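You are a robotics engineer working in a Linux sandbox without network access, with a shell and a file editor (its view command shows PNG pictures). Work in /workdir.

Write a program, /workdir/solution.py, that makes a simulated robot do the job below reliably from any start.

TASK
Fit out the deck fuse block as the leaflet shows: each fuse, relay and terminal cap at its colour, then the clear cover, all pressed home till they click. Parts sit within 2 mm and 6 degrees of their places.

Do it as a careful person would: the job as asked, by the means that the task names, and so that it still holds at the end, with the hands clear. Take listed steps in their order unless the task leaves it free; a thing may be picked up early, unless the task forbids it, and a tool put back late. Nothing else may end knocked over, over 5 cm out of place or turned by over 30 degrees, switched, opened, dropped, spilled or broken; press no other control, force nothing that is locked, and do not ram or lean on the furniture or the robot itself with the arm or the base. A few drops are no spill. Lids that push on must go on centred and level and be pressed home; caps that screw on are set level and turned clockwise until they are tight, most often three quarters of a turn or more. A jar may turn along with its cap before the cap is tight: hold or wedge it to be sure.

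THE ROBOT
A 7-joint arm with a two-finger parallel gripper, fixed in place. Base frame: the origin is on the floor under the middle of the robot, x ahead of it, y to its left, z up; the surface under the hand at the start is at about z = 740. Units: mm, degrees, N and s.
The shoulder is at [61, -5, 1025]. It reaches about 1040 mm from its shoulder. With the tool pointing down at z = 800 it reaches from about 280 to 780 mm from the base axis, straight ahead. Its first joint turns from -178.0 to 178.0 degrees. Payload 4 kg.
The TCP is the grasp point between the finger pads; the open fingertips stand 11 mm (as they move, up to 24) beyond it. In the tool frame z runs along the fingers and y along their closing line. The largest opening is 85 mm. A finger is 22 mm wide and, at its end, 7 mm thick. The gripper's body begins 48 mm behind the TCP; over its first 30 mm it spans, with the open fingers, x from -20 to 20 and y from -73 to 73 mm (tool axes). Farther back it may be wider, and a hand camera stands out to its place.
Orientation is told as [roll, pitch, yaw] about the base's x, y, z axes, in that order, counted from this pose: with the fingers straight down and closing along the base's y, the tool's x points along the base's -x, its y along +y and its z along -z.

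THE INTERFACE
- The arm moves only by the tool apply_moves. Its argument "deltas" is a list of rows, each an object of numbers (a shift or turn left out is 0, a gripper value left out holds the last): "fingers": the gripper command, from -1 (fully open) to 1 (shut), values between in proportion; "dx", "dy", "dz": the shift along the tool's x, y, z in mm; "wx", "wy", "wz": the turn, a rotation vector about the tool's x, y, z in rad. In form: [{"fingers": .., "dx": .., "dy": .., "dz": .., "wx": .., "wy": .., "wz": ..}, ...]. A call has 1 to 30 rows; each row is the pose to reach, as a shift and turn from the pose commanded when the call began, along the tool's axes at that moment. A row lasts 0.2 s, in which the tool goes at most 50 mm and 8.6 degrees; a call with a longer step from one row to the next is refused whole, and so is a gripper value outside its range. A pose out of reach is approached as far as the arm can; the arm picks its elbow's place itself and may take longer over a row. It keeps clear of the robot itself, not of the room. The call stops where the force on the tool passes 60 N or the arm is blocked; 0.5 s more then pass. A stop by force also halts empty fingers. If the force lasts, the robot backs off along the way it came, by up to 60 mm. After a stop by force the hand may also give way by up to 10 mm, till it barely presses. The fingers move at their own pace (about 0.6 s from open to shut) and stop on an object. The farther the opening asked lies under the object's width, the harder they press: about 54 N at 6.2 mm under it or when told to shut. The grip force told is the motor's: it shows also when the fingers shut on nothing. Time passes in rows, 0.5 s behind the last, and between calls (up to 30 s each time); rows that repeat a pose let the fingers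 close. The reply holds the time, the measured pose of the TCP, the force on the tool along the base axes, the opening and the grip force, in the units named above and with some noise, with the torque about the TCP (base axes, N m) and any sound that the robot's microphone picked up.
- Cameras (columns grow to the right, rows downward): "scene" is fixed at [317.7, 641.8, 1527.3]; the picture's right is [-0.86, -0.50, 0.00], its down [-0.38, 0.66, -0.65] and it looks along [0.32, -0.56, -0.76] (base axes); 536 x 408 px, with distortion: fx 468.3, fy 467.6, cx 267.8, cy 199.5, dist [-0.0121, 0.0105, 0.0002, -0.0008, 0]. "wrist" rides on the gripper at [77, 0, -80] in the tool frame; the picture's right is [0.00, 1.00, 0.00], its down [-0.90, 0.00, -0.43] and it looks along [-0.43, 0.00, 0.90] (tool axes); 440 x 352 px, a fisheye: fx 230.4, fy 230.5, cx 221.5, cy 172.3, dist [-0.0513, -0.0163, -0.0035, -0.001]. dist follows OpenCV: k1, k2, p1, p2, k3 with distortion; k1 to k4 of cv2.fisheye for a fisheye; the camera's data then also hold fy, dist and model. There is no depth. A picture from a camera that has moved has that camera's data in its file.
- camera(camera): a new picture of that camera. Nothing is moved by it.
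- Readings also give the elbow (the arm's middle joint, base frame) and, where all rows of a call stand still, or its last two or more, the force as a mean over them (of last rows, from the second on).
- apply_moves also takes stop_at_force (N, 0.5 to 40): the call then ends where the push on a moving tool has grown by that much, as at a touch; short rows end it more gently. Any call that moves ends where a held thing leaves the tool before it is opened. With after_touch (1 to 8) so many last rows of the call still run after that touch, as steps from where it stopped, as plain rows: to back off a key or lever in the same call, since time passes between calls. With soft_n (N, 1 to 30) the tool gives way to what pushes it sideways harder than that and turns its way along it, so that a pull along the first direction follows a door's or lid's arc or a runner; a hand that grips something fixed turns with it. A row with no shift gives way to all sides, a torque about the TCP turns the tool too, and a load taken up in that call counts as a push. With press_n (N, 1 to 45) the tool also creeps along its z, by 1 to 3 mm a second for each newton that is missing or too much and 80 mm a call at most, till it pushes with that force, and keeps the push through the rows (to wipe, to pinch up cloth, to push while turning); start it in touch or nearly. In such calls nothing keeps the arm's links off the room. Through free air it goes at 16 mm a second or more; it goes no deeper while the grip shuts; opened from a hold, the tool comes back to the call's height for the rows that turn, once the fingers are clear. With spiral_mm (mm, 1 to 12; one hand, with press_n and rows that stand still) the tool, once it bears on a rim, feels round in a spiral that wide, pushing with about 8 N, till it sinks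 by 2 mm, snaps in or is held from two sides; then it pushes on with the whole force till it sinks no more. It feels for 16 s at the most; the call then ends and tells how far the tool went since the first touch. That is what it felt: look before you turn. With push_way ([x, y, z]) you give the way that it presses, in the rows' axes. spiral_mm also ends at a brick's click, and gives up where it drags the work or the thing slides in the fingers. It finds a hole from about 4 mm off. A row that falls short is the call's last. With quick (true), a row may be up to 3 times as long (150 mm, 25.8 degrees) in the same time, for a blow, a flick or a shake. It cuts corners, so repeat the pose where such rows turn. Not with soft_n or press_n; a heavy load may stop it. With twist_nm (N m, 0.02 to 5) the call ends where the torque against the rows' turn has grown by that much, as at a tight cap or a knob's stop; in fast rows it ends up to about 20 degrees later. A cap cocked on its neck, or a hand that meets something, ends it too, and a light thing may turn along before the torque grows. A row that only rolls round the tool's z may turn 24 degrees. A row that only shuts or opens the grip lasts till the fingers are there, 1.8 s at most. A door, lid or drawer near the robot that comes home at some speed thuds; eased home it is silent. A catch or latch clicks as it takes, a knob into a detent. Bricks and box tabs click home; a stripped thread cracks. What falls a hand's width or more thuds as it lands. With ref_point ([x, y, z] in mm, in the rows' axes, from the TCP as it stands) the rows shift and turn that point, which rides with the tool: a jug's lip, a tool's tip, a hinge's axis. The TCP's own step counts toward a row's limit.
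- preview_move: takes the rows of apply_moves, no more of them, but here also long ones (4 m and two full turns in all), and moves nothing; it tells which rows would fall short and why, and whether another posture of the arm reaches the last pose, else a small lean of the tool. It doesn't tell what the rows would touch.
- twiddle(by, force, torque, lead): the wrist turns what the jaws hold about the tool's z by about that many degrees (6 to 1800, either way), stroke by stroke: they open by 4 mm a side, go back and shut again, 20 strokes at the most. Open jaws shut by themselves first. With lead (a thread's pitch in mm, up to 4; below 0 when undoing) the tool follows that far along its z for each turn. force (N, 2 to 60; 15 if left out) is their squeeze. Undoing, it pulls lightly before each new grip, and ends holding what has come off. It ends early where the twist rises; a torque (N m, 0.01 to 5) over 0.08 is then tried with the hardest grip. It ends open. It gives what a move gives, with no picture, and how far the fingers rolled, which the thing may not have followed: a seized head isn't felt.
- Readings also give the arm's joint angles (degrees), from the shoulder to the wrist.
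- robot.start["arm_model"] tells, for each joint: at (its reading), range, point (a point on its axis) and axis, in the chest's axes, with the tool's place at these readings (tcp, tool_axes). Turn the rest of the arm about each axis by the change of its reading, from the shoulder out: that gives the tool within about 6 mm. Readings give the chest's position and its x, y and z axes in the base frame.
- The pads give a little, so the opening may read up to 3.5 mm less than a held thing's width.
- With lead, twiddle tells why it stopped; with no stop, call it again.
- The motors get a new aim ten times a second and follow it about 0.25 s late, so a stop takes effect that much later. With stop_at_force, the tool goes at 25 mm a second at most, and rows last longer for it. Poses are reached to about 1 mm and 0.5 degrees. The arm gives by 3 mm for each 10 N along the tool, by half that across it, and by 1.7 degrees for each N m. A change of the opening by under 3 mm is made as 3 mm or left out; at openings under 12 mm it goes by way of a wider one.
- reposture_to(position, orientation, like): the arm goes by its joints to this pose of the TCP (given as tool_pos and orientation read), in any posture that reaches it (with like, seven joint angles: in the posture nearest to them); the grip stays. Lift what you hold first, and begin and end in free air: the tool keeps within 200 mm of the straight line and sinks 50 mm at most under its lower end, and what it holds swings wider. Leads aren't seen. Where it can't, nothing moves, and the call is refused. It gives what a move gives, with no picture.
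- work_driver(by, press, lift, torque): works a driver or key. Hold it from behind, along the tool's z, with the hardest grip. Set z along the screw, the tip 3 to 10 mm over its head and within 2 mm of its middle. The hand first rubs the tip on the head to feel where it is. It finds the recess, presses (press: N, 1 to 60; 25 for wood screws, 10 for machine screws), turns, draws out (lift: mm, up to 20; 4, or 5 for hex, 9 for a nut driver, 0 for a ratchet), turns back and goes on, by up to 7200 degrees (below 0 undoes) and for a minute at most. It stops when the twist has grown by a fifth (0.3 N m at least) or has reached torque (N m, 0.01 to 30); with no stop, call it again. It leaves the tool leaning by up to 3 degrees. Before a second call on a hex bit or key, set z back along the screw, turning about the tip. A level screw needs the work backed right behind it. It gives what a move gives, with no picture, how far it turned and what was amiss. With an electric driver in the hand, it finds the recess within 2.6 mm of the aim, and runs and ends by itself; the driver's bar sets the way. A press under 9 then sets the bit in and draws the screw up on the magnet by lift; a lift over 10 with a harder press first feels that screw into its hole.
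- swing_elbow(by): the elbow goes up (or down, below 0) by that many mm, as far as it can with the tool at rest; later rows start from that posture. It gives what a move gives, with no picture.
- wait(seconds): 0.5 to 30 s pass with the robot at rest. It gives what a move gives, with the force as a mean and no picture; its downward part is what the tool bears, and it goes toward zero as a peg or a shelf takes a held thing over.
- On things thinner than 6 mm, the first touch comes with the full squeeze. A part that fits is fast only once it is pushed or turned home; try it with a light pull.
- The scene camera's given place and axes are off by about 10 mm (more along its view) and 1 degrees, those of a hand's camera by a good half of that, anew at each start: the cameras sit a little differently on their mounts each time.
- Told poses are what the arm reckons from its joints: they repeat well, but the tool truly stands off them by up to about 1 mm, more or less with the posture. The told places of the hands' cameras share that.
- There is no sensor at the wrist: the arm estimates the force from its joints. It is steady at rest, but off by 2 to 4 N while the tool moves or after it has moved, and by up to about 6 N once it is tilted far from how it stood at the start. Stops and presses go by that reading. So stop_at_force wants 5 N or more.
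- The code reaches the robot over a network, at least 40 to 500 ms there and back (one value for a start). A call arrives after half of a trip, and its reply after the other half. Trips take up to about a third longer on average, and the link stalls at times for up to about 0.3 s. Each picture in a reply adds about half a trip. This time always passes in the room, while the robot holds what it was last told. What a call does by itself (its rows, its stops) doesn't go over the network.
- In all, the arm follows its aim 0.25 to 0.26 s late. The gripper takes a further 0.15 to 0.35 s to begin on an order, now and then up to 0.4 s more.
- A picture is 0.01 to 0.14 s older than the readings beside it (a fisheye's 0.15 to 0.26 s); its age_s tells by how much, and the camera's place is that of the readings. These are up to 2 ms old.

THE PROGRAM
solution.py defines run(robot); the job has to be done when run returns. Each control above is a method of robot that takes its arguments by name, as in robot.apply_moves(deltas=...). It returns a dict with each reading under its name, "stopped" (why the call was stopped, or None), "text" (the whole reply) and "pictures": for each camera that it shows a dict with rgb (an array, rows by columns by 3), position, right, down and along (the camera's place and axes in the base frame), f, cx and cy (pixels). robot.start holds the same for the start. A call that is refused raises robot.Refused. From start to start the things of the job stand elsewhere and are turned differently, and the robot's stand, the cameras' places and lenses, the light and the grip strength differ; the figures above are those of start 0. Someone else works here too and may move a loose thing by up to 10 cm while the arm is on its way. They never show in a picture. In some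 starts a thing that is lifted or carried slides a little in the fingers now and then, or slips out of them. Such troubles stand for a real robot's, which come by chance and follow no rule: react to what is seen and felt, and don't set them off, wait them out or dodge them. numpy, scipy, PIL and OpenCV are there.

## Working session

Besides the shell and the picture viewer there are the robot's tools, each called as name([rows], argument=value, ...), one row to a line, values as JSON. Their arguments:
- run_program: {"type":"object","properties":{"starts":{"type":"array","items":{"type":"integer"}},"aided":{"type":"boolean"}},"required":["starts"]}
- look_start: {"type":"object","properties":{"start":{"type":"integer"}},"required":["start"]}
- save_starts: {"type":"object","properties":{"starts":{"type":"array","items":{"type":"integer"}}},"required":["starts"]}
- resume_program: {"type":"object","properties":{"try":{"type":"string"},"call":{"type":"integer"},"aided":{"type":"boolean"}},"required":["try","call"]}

Start 0 reads:
time_s: 0.0
tool_pos: [487.6, -105.9, 1054.6]
orientation: [0.0, 0.0, 0.0]
ft_force: [0.0, 0.0, 0.0]
ft_torque: [0.0, 0.0, 0.0]
grip_width: 85.1
grasp_force: 0.1
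joint angles: [12.4, 20.2, 38.2, 83.8, -12.5, 80.3, -153.7]
elbow: [206.9, 25.0, 1417.9]
chest position: [-0.0, -0.0, 1024.7]
chest axes: [[1.0, 0.0, 0.0], [0.0, 1.0, 0.0], [0.0, 0.0, 1.0]]
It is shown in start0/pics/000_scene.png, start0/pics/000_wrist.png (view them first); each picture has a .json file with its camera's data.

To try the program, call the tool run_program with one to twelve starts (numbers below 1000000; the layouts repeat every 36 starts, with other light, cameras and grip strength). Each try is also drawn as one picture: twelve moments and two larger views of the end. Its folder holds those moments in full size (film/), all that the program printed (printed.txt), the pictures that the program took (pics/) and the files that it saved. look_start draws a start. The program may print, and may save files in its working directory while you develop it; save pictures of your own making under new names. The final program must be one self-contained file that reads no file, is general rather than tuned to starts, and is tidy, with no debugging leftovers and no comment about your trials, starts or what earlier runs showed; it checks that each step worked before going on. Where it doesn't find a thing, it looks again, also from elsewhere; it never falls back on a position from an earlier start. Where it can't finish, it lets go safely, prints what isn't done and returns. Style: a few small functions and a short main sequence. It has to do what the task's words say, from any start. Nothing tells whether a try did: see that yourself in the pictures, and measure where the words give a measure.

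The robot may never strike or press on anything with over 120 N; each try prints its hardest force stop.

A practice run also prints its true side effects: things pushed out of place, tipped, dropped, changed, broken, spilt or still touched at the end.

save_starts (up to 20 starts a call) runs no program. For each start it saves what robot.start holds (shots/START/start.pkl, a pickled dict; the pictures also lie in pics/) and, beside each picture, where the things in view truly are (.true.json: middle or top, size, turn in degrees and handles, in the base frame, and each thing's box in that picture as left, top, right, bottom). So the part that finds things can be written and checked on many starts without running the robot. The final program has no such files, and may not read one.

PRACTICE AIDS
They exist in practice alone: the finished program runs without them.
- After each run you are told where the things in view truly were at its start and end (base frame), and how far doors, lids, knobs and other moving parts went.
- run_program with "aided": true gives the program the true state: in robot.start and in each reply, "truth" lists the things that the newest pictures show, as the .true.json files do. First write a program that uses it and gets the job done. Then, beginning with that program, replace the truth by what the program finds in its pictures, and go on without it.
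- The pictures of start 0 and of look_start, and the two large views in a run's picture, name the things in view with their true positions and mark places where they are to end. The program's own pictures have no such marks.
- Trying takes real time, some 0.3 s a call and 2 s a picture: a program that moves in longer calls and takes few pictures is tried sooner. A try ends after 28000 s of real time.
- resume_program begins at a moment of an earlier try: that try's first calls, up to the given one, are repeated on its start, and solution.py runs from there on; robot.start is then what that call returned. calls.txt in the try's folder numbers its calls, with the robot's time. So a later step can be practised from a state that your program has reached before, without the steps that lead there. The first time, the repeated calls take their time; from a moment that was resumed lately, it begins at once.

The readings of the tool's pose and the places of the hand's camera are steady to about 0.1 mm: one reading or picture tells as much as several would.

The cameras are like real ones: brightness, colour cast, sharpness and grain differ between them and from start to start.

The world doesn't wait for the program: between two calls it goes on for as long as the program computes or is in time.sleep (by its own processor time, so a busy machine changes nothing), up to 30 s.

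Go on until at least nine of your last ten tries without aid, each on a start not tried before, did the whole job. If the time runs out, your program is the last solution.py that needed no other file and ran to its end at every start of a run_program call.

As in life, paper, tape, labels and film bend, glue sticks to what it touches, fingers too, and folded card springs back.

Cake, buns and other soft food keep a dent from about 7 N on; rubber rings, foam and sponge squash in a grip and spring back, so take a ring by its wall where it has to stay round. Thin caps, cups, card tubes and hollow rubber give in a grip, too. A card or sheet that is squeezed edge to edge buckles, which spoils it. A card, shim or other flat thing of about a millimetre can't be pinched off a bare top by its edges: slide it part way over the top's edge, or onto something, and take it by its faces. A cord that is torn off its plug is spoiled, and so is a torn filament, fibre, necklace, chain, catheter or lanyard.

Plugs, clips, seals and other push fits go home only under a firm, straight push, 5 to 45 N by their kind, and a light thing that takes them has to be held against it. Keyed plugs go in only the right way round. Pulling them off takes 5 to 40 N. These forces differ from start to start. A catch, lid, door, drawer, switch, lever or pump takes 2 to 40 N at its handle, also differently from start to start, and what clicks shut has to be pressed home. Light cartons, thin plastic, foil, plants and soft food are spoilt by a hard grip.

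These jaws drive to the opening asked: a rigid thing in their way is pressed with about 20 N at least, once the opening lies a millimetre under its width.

```bash
cd /workdir; ls -laR . | head -50; cat start0/pics/*.json; nproc; free -g; python3 -c "import cv2, numpy, scipy; print(cv2.__version__, numpy.__version__, scipy.__version__)"
```

```text
.:
total 16
drwxr-xr-x  4 agent agent 4096 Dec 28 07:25 .
drwxr-xr-x 22 root  root  4096 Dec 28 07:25 ..
drwxr-xr-x  2 agent agent 4096 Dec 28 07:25 pics
drwxr-xr-x  3 agent agent 4096 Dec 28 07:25 start0

./pics:
total 8
drwxr-xr-x 2 agent agent 4096 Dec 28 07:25 .
drwxr-xr-x 4 agent agent 4096 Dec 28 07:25 ..

./start0:
total 12
drwxr-xr-x 3 agent agent 4096 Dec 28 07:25 .
drwxr-xr-x 4 agent agent 4096 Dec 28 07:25 ..
drwxr-xr-x 2 agent agent 4096 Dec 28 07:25 pics

./start0/pics:
total 620
drwxr-xr-x 2 agent agent   4096 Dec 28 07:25 .
drwxr-xr-x 3 agent agent   4096 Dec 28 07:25 ..
-rw-r--r-- 1 agent agent    274 Jan  1  1970 000_scene.json
-rw-r--r-- 1 agent agent 372577 Jan  1  1970 000_scene.png
-rw-r--r-- 1 agent agent    272 Jan  1  1970 000_wrist.json
-rw-r--r-- 1 agent agent 241823 Jan  1  1970 000_wrist.png
{"position": [317.7, 641.8, 1527.3], "right": [-0.8644, -0.5028, 0.0], "down": [-0.384, 0.6602, -0.6455], "along": [0.3246, -0.558, -0.7638], "f": 468.3, "cx": 267.8, "cy": 199.5, "fy": 467.6, "dist": [-0.0121, 0.0105, 0.0002, -0.0008, 0], "model": "radial", "age_s": 0.084}{"position": [410.6, -106.0, 1134.0], "right": [-0.0003, 1.0, -0.0003], "down": [0.902, 0.0003, 0.4319], "along": [0.4319, -0.0002, -0.902], "f": 230.4, "cx": 221.5, "cy": 172.3, "fy": 230.5, "dist": [-0.0513, -0.0163, -0.0035, -0.001], "model": "fisheye", "age_s": 0.211}2
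               total        used        free      shared  buff/cache   available
Mem:               3           0           3           0           0           3
Swap:              0           0           0
4.12.0 2.3.5 1.16.1
```

View /workdir/start0/pics/000_scene.png

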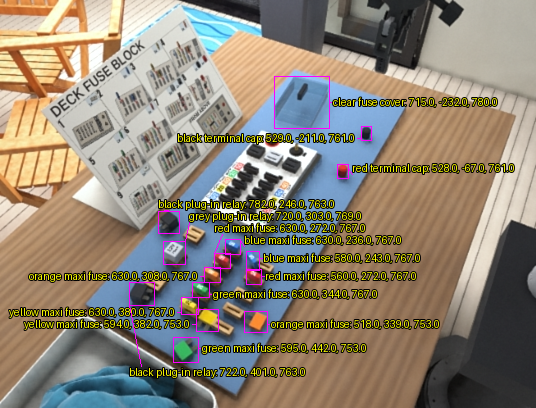

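View /workdir/start0/pics/000_wrist.png

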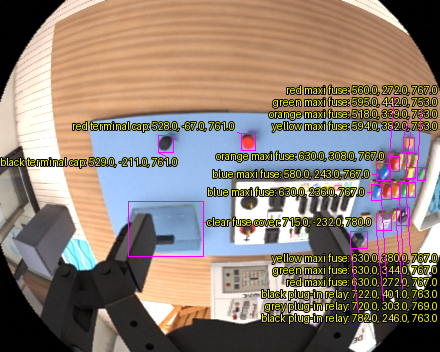

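save_starts(starts=[0,1,2,3,4,5,6,7,8,9,10,11,12,13,14,15,16,17,18,19])

```text
shots/0: start.pkl, pics/000_scene.true.json, pics/000_wrist.true.json
shots/1: start.pkl, pics/000_scene.true.json, pics/000_wrist.true.json
shots/2: start.pkl, pics/000_scene.true.json, pics/000_wrist.true.json
shots/3: start.pkl, pics/000_scene.true.json, pics/000_wrist.true.json
shots/4: start.pkl, pics/000_scene.true.json, pics/000_wrist.true.json
shots/5: start.pkl, pics/000_scene.true.json, pics/000_wrist.true.json
shots/6: start.pkl, pics/000_scene.true.json, pics/000_wrist.true.json
shots/7: start.pkl, pics/000_scene.true.json, pics/000_wrist.true.json
shots/8: start.pkl, pics/000_scene.true.json, pics/000_wrist.true.json
shots/9: start.pkl, pics/000_scene.true.json, pics/000_wrist.true.json
shots/10: start.pkl, pics/000_scene.true.json, pics/000_wrist.true.json
shots/11: start.pkl, pics/000_scene.true.json, pics/000_wrist.true.json
shots/12: start.pkl, pics/000_scene.true.json, pics/000_wrist.true.json
shots/13: start.pkl, pics/000_scene.true.json, pics/000_wrist.true.json
shots/14: start.pkl, pics/000_scene.true.json, pics/000_wrist.true.json
shots/15: start.pkl, pics/000_scene.true.json, pics/000_wrist.true.json
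shots/16: start.pkl, pics/000_scene.true.json, pics/000_wrist.true.json
shots/17: start.pkl, pics/000_scene.true.json, pics/000_wrist.true.json
shots/18: start.pkl, pics/000_scene.true.json, pics/000_wrist.true.json
shots/19: start.pkl, pics/000_scene.true.json, pics/000_wrist.true.json
```

look_start(start=1)

```text
time_s: 0.0
tool_pos: [410.9, 340.4, 1013.2]
orientation: [0.1, -0.1, 0.0]
ft_force: [0.0, 0.0, 0.0]
ft_torque: [0.0, 0.0, 0.0]
grip_width: 85.2
grasp_force: 0.1
joint angles: [43.0, 26.0, -1.5, 78.8, 0.6, 75.1, 135.5]
elbow: [198.0, 122.0, 1403.0]
chest position: [0.1, 0.0, 1024.8]
chest axes: [[1.0, 0.0, 0.0], [0.0, 1.0, 0.0], [0.0, 0.0, 1.0]]
pictures: runs/002_start1/pics/000_scene.png, runs/002_start1/pics/000_wrist.png
```

```bash
cd /workdir; ls -R shots/0 runs; cat shots/0/pics/000_scene.true.json; echo; cat shots/0/pics/000_wrist.true.json; python3 -c "
import pickle
s=pickle.load(open('shots/0/start.pkl','rb'))
for k,v in s.items():
    if k=='pictures':
        for c,p in v.items(): print(c,{a:(b if a!='rgb' else b.shape) for a,b in p.items()})
    else: print(k,v)
"
```

```text
runs:
002_start1

runs/002_start1:
pics

runs/002_start1/pics:
000_scene.json
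000_scene.png
000_wrist.json
000_wrist.png

shots/0:
pics
start.pkl

shots/0/pics:
000_scene.json
000_scene.png
000_scene.true.json
000_wrist.json
000_wrist.png
000_wrist.true.json
{"time_s": 0.0, "things": [{"name": "blue maxi fuse", "centre": [580.0, 243.0, 767.0], "size": [9.0, 29.0, 34.0], "yaw": -117.0, "tilt": 7, "foot_top_z": [748.0, 786.0], "box": [246, 251, 259, 270]}, {"name": "blue maxi fuse", "centre": [630.0, 236.0, 767.0], "size": [9.0, 29.0, 34.0], "yaw": -90.0, "tilt": 0, "foot_top_z": [750.0, 784.0], "box": [225, 239, 240, 254]}, {"name": "yellow maxi fuse", "centre": [594.0, 382.0, 753.0], "size": [9.0, 29.0, 34.0], "yaw": 76.0, "tilt": 90, "foot_top_z": [749.0, 758.0], "box": [196, 309, 218, 331]}, {"name": "yellow maxi fuse", "centre": [630.0, 380.0, 767.0], "size": [9.0, 29.0, 34.0], "yaw": -90.0, "tilt": 0, "foot_top_z": [750.0, 784.0], "box": [181, 297, 198, 314]}, {"name": "orange maxi fuse", "centre": [518.0, 339.0, 753.0], "size": [9.0, 29.0, 34.0], "yaw": 3.0, "tilt": 90, "foot_top_z": [749.0, 758.0], "box": [244, 311, 267, 332]}, {"name": "orange maxi fuse", "centre": [630.0, 308.0, 767.0], "size": [9.0, 29.0, 34.0], "yaw": -90.0, "tilt": 0, "foot_top_z": [750.0, 784.0], "box": [204, 267, 220, 282]}, {"name": "green maxi fuse", "centre": [595.0, 442.0, 753.0], "size": [9.0, 29.0, 34.0], "yaw": -95.0, "tilt": 90, "foot_top_z": [749.0, 758.0], "box": [173, 337, 198, 362]}, {"name": "green maxi fuse", "centre": [630.0, 344.0, 767.0], "size": [9.0, 29.0, 34.0], "yaw": -90.0, "tilt": 0, "foot_top_z": [750.0, 784.0], "box": [192, 282, 209, 297]}, {"name": "red maxi fuse", "centre": [560.0, 272.0, 767.0], "size": [9.0, 29.0, 34.0], "yaw": -90.0, "tilt": 0, "foot_top_z": [750.0, 784.0], "box": [246, 269, 261, 284]}, {"name": "red maxi fuse", "centre":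 [630.0, 272.0, 767.0], "size": [9.0, 29.0, 34.0], "yaw": -90.0, "tilt": 0, "foot_top_z": [750.0, 784.0], "box": [214, 253, 230, 268]}, {"name": "black plug-in relay", "centre": [722.0, 401.0, 763.0], "size": [28.0, 28.0, 36.0], "yaw": -125.0, "tilt": 90, "foot_top_z": [749.0, 777.0], "box": [129, 282, 154, 305]}, {"name": "grey plug-in relay", "centre": [720.0, 303.0, 769.0], "size": [28.0, 28.0, 36.0], "yaw": -90.0, "tilt": 0, "foot_top_z": [751.0, 787.0], "box": [163, 241, 185, 264]}, {"name": "black plug-in relay", "centre": [782.0, 246.0, 763.0], "size": [28.0, 28.0, 36.0], "yaw": 44.0, "tilt": 90, "foot_top_z": [749.0, 777.0], "box": [158, 211, 179, 233]}, {"name": "red terminal cap", "centre": [528.0, -67.0, 761.0], "size": [22.0, 22.0, 25.0], "yaw": 151.0, "tilt": 0, "foot_top_z": [749.0, 774.0], "box": [337, 164, 348, 178]}, {"name": "black terminal cap", "centre": [529.0, -211.0, 761.0], "size": [22.0, 22.0, 25.0], "yaw": 31.0, "tilt": 0, "foot_top_z": [749.0, 774.0], "box": [361, 126, 371, 140]}, {"name": "clear fuse cover", "centre": [715.0, -232.0, 780.0], "size": [139.0, 98.0, 62.0], "yaw": 96.0, "tilt": 0, "foot_top_z": [749.0, 811.0], "box": [274, 76, 329, 128]}]}
{"time_s": 0.0, "things": [{"name": "blue maxi fuse", "centre": [580.0, 243.0, 767.0], "size": [9.0, 29.0, 34.0], "yaw": -117.0, "tilt": 7, "foot_top_z": [748.0, 786.0], "box": [376, 163, 390, 180]}, {"name": "blue maxi fuse", "centre": [630.0, 236.0, 767.0], "size": [9.0, 29.0, 34.0], "yaw": -90.0, "tilt": 0, "foot_top_z": [750.0, 784.0], "box": [371, 184, 381, 200]}, {"name": "yellow maxi fuse", "centre": [594.0, 382.0, 753.0], "size": [9.0, 29.0, 34.0], "yaw": 76.0, "tilt": 90, "foot_top_z": [749.0, 758.0], "box": [406, 167, 415, 178]}, {"name": "yellow maxi fuse", "centre": [630.0, 380.0, 767.0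], "size": [9.0, 29.0, 34.0], "yaw": -90.0, "tilt": 0, "foot_top_z": [750.0, 784.0], "box": [406, 182, 415, 197]}, {"name": "orange maxi fuse", "centre": [518.0, 339.0, 753.0], "size": [9.0, 29.0, 34.0], "yaw": 3.0, "tilt": 90, "foot_top_z": [749.0, 758.0], "box": [403, 137, 414, 152]}, {"name": "orange maxi fuse", "centre": [630.0, 308.0, 767.0], "size": [9.0, 29.0, 34.0], "yaw": -90.0, "tilt": 0, "foot_top_z": [750.0, 784.0], "box": [391, 183, 400, 198]}, {"name": "green maxi fuse", "centre": [595.0, 442.0, 753.0], "size": [9.0, 29.0, 34.0], "yaw": -95.0, "tilt": 90, "foot_top_z": [749.0, 758.0], "box": [417, 167, 425, 180]}, {"name": "green maxi fuse", "centre": [630.0, 344.0, 767.0], "size": [9.0, 29.0, 34.0], "yaw": -90.0, "tilt": 0, "foot_top_z": [750.0, 784.0], "box": [399, 182, 408, 197]}, {"name": "red maxi fuse", "centre": [560.0, 272.0, 767.0], "size": [9.0, 29.0, 34.0], "yaw": -90.0, "tilt": 0, "foot_top_z": [750.0, 784.0], "box": [389, 156, 399, 171]}, {"name": "red maxi fuse", "centre": [630.0, 272.0, 767.0], "size": [9.0, 29.0, 34.0], "yaw": -90.0, "tilt": 0, "foot_top_z": [750.0, 784.0], "box": [381, 183, 391, 199]}, {"name": "black plug-in relay", "centre": [722.0, 401.0, 763.0], "size": [28.0, 28.0, 36.0], "yaw": -125.0, "tilt": 90, "foot_top_z": [749.0, 777.0], "box": [396, 207, 409, 225]}, {"name": "grey plug-in relay", "centre": [720.0, 303.0, 769.0], "size": [28.0, 28.0, 36.0], "yaw": -90.0, "tilt": 0, "foot_top_z": [751.0, 787.0], "box": [376, 213, 391, 230]}, {"name": "black plug-in relay", "centre": [782.0, 246.0, 763.0], "size": [28.0, 28.0, 36.0], "yaw": 44.0, "tilt": 90, "foot_top_z": [749.0, 777.0], "box": [350, 231, 367, 248]}, {"name": "red terminal cap", "centre": [528.0, -67.0, 761.0], "size": [22.0, 22.0, 25.0], "yaw": 151.0, "tilt": 0,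 "foot_top_z": [749.0, 774.0], "box": [241, 133, 255, 150]}, {"name": "black terminal cap", "centre": [529.0, -211.0, 761.0], "size": [22.0, 22.0, 25.0], "yaw": 31.0, "tilt": 0, "foot_top_z": [749.0, 774.0], "box": [158, 135, 173, 152]}, {"name": "clear fuse cover", "centre": [715.0, -232.0, 780.0], "size": [139.0, 98.0, 62.0], "yaw": 96.0, "tilt": 0, "foot_top_z": [749.0, 811.0], "box": [128, 201, 203, 256]}]}stopped None
text time_s: 0.0
tool_pos: [487.6, -105.9, 1054.6]
orientation: [0.0, 0.0, 0.0]
ft_force: [0.0, 0.0, 0.0]
ft_torque: [0.0, 0.0, 0.0]
grip_width: 85.1
grasp_force: 0.1
joint angles: [12.4, 20.2, 38.2, 83.8, -12.5, 80.3, -153.7]
elbow: [206.9, 25.0, 1417.9]
chest position: [-0.0, -0.0, 1024.7]
chest axes: [[1.0, 0.0, 0.0], [0.0, 1.0, 0.0], [0.0, 0.0, 1.0]]
time_s 0.0
tool_pos [487.6, -105.9, 1054.6]
orientation [0.0, 0.0, 0.0]
ft_force [0.0, 0.0, 0.0]
ft_torque [0.0, 0.0, 0.0]
grip_width 85.1
grasp_force 0.1
joint angles [12.4, 20.2, 38.2, 83.8, -12.5, 80.3, -153.7]
elbow [206.9, 25.0, 1417.9]
chest position [-0.0, -0.0, 1024.7]
chest axes [[1.0, 0.0, 0.0], [0.0, 1.0, 0.0], [0.0, 0.0, 1.0]]
scene {'position': array([ 317.7,  641.8, 1527.3]), 'right': array([-0.8644, -0.5028,  0.    ]), 'down': array([-0.384 ,  0.6602, -0.6455]), 'along': array([ 0.3246, -0.558 , -0.7638]), 'f': 468.3, 'cx': 267.8, 'cy': 199.5, 'fy': 467.6, 'dist': array([-0.0121,  0.0105,  0.0002, -0.0008,  0.    ]), 'model': 'radial', 'age_s': 0.084, 'rgb': (408, 536, 3)}
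wrist {'position': array([ 410.6, -106. , 1134. ]), 'right': array([-3.e-04,  1.e+00, -3.e-04]), 'down': array([9.020e-01, 3.000e-04, 4.319e-01]), 'along': array([ 4.319e-01, -2.000e-04, -9.020e-01]), 'f': 230.4, 'cx': 221.5, 'cy': 172.3, 'fy': 230.5, 'dist': array([-0.0513, -0.0163, -0.0035, -0.001 ]), 'model': 'fisheye', 'age_s': 0.211, 'rgb': (352, 440, 3)}
arm_model {'at': [12.35, 20.2, 38.25, 83.82, -12.5, 80.25, -153.71], 'range': [[-175.0, 175.0], [-126.0, 126.0], [-175.0, 175.0], [2.0, 145.0], [-175.0, 175.0], [-117.0, 117.0], [-175.0, 175.0]], 'point': [[60.0, 0.0, -128.4], [61.1, -5.2, 0.0], [133.5, 4.1, 197.4], [207.0, 25.3, 393.5], [393.8, -60.0, 357.0], [487.5, -106.1, 339.2], [487.6, -106.0, 171.7]], 'axis': [[0.0, 0.0, 1.0], [-0.2139, 0.9769, 0.0], [-0.3374, -0.0739, -0.9385], [0.3995, 0.8915, -0.2138], [-0.8838, 0.4365, 0.1686], [0.4428, 0.8966, -0.0004], [-0.0005, 0.0007, 1.0]], 'slides': [False, False, False, False, False, False, False], 'tcp': [487.7, -106.1, 29.7], 'tool_axes': [[-1.0, -0.0002, -0.0005], [-0.0002, 1.0, -0.0007], [0.0005, -0.0007, -1.0]]}
```

View /workdir/runs/002_start1/pics/000_scene.png

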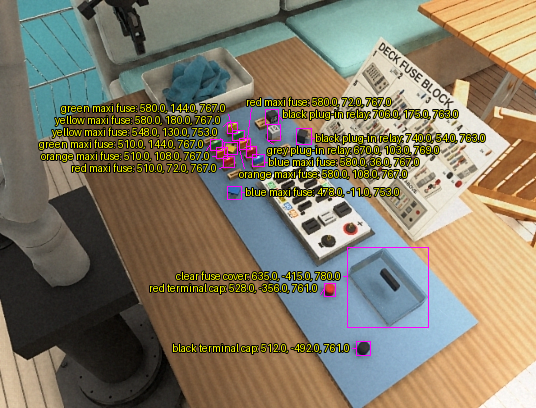

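```bash
cd /workdir; mkdir -p v; python3 -c "
import cv2, numpy as np
im=cv2.imread('shots/0/pics/000_scene.png'); cv2.imwrite('v/a.png',cv2.resize(im[0:400,30:400],None,fx=3.5,fy=3.5,interpolation=cv2.INTER_CUBIC))
im=cv2.imread('shots/0/pics/000_wrist.png'); cv2.imwrite('v/b.png',cv2.resize(im,None,fx=3.2,fy=3.2,interpolation=cv2.INTER_CUBIC))
"
```

```text
(no output)
```

View /workdir/v/a.png

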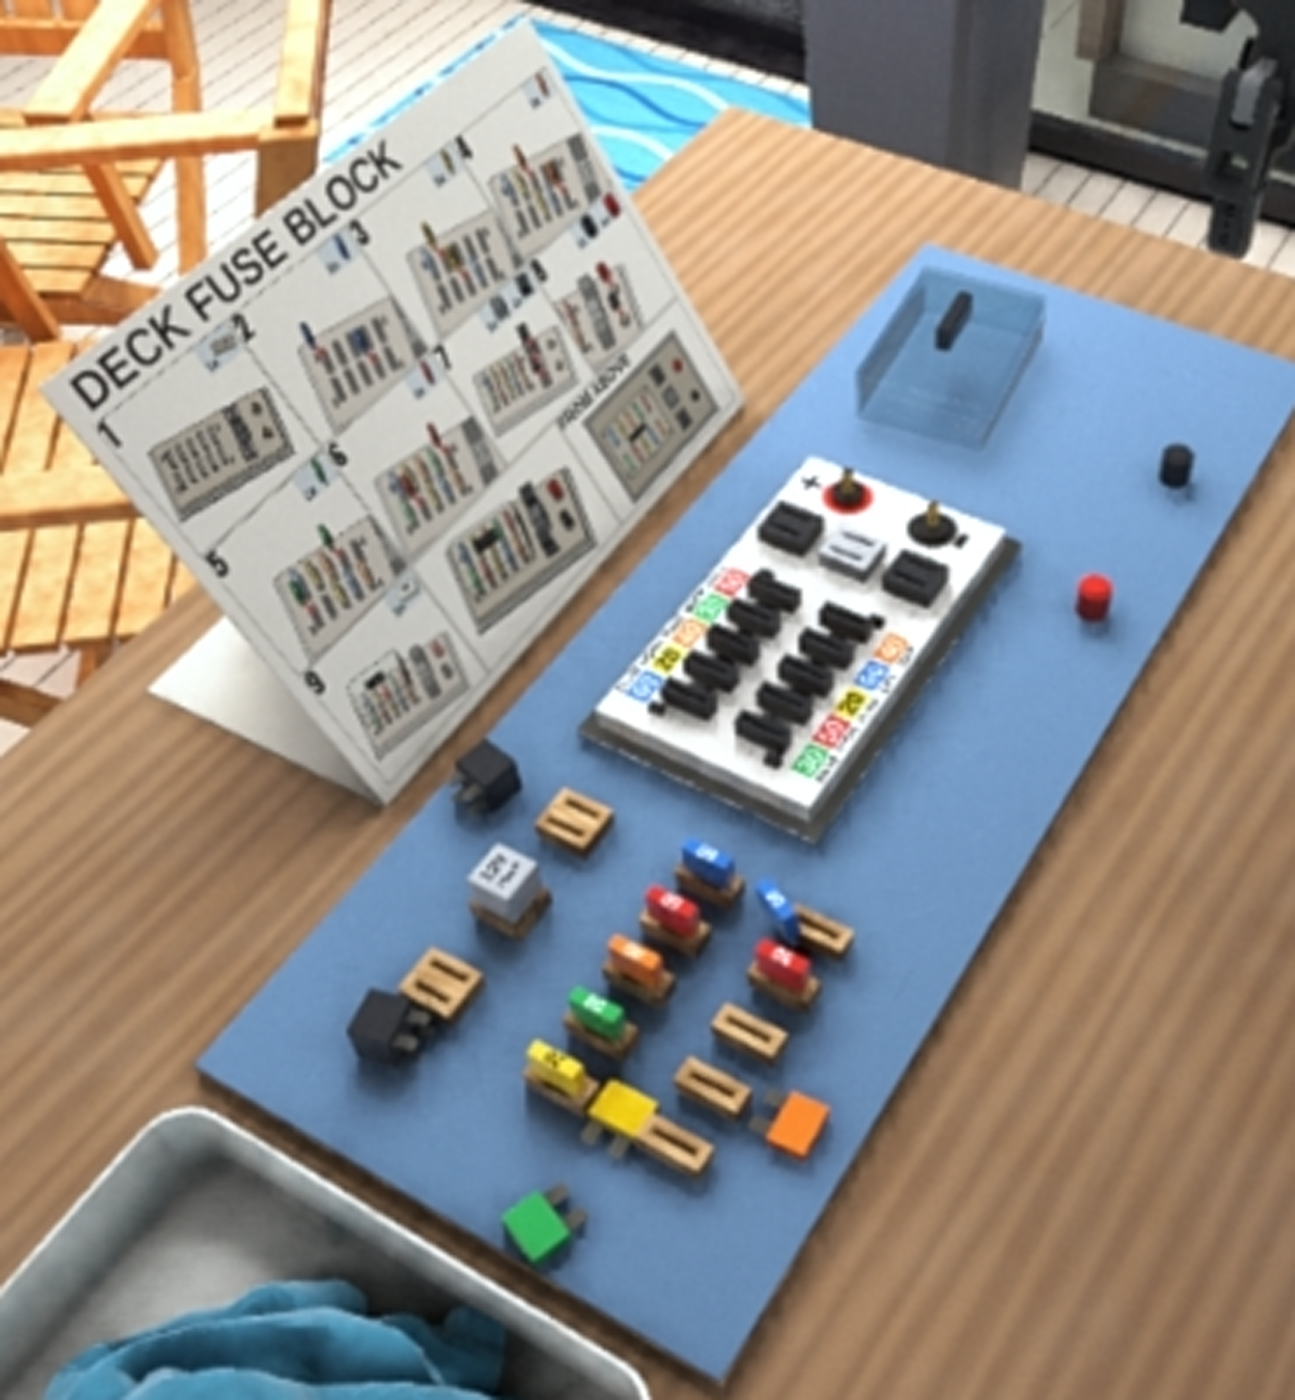

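View /workdir/v/b.png

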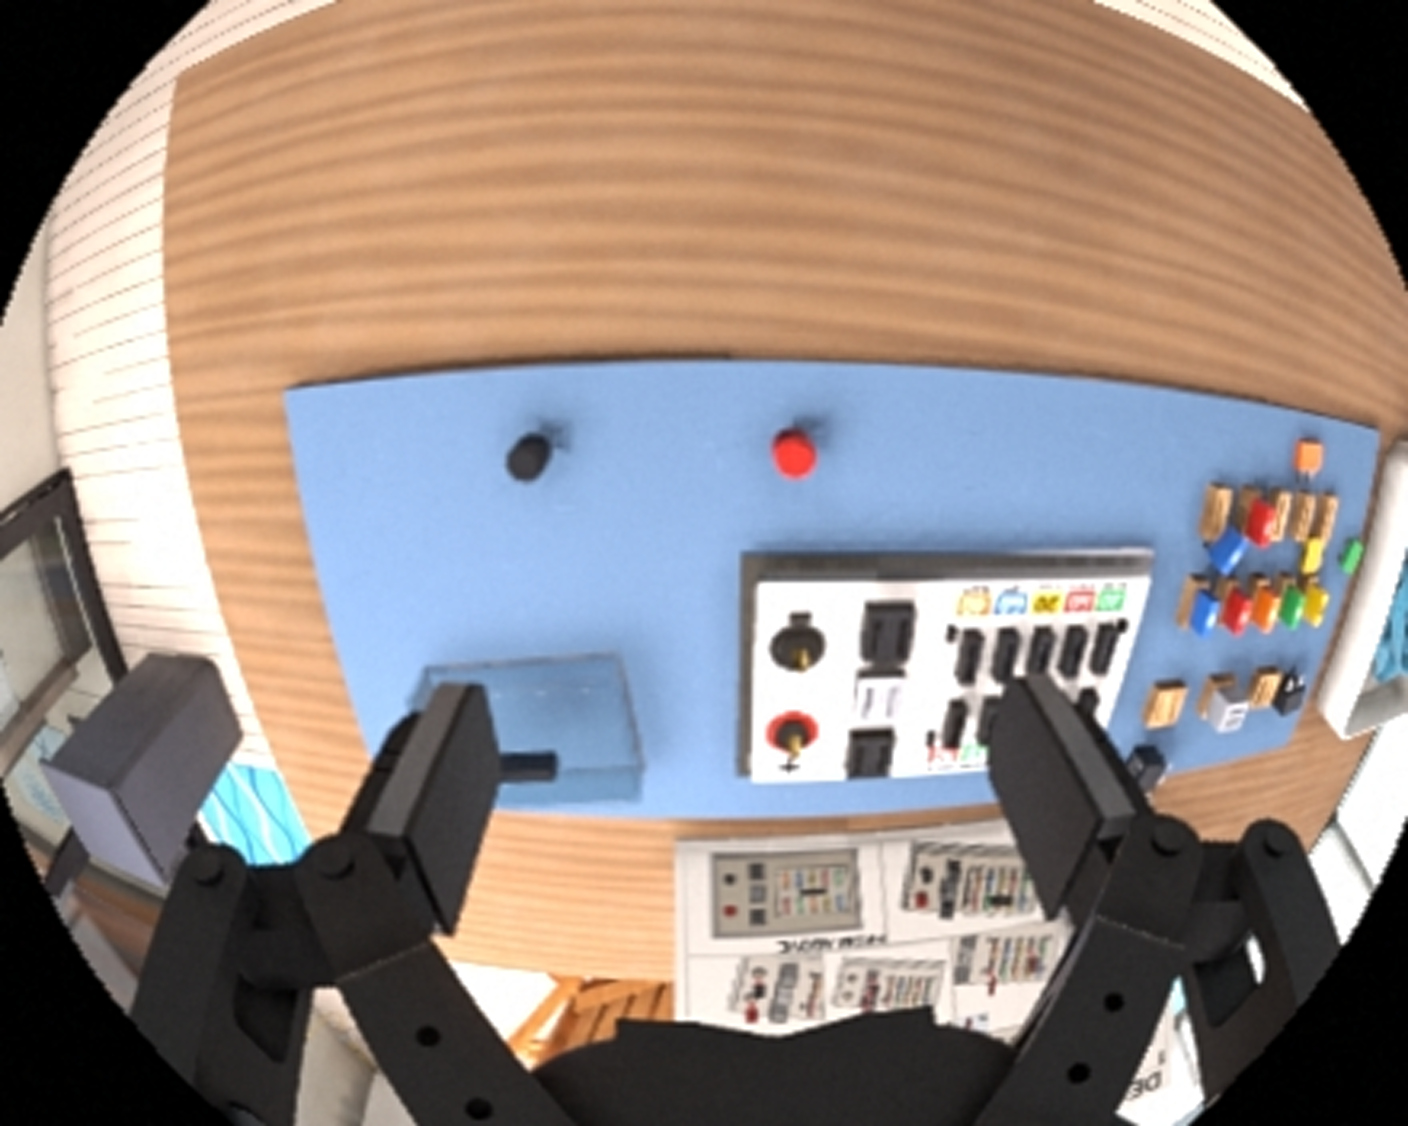

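save_starts(starts=[20,21,22,23,24,25,26,27,28,29,30,31,32,33,34,35])

```text
shots/20: start.pkl, pics/000_scene.true.json, pics/000_wrist.true.json
shots/21: start.pkl, pics/000_scene.true.json, pics/000_wrist.true.json
shots/22: start.pkl, pics/000_scene.true.json, pics/000_wrist.true.json
shots/23: start.pkl, pics/000_scene.true.json, pics/000_wrist.true.json
shots/24: start.pkl, pics/000_scene.true.json, pics/000_wrist.true.json
shots/25: start.pkl, pics/000_scene.true.json, pics/000_wrist.true.json
shots/26: start.pkl, pics/000_scene.true.json, pics/000_wrist.true.json
shots/27: start.pkl, pics/000_scene.true.json, pics/000_wrist.true.json
shots/28: start.pkl, pics/000_scene.true.json, pics/000_wrist.true.json
shots/29: start.pkl, pics/000_scene.true.json, pics/000_wrist.true.json
shots/30: start.pkl, pics/000_scene.true.json, pics/000_wrist.true.json
shots/31: start.pkl, pics/000_scene.true.json, pics/000_wrist.true.json
shots/32: start.pkl, pics/000_scene.true.json, pics/000_wrist.true.json
shots/33: start.pkl, pics/000_scene.true.json, pics/000_wrist.true.json
shots/34: start.pkl, pics/000_scene.true.json, pics/000_wrist.true.json
shots/35: start.pkl, pics/000_scene.true.json, pics/000_wrist.true.json
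```

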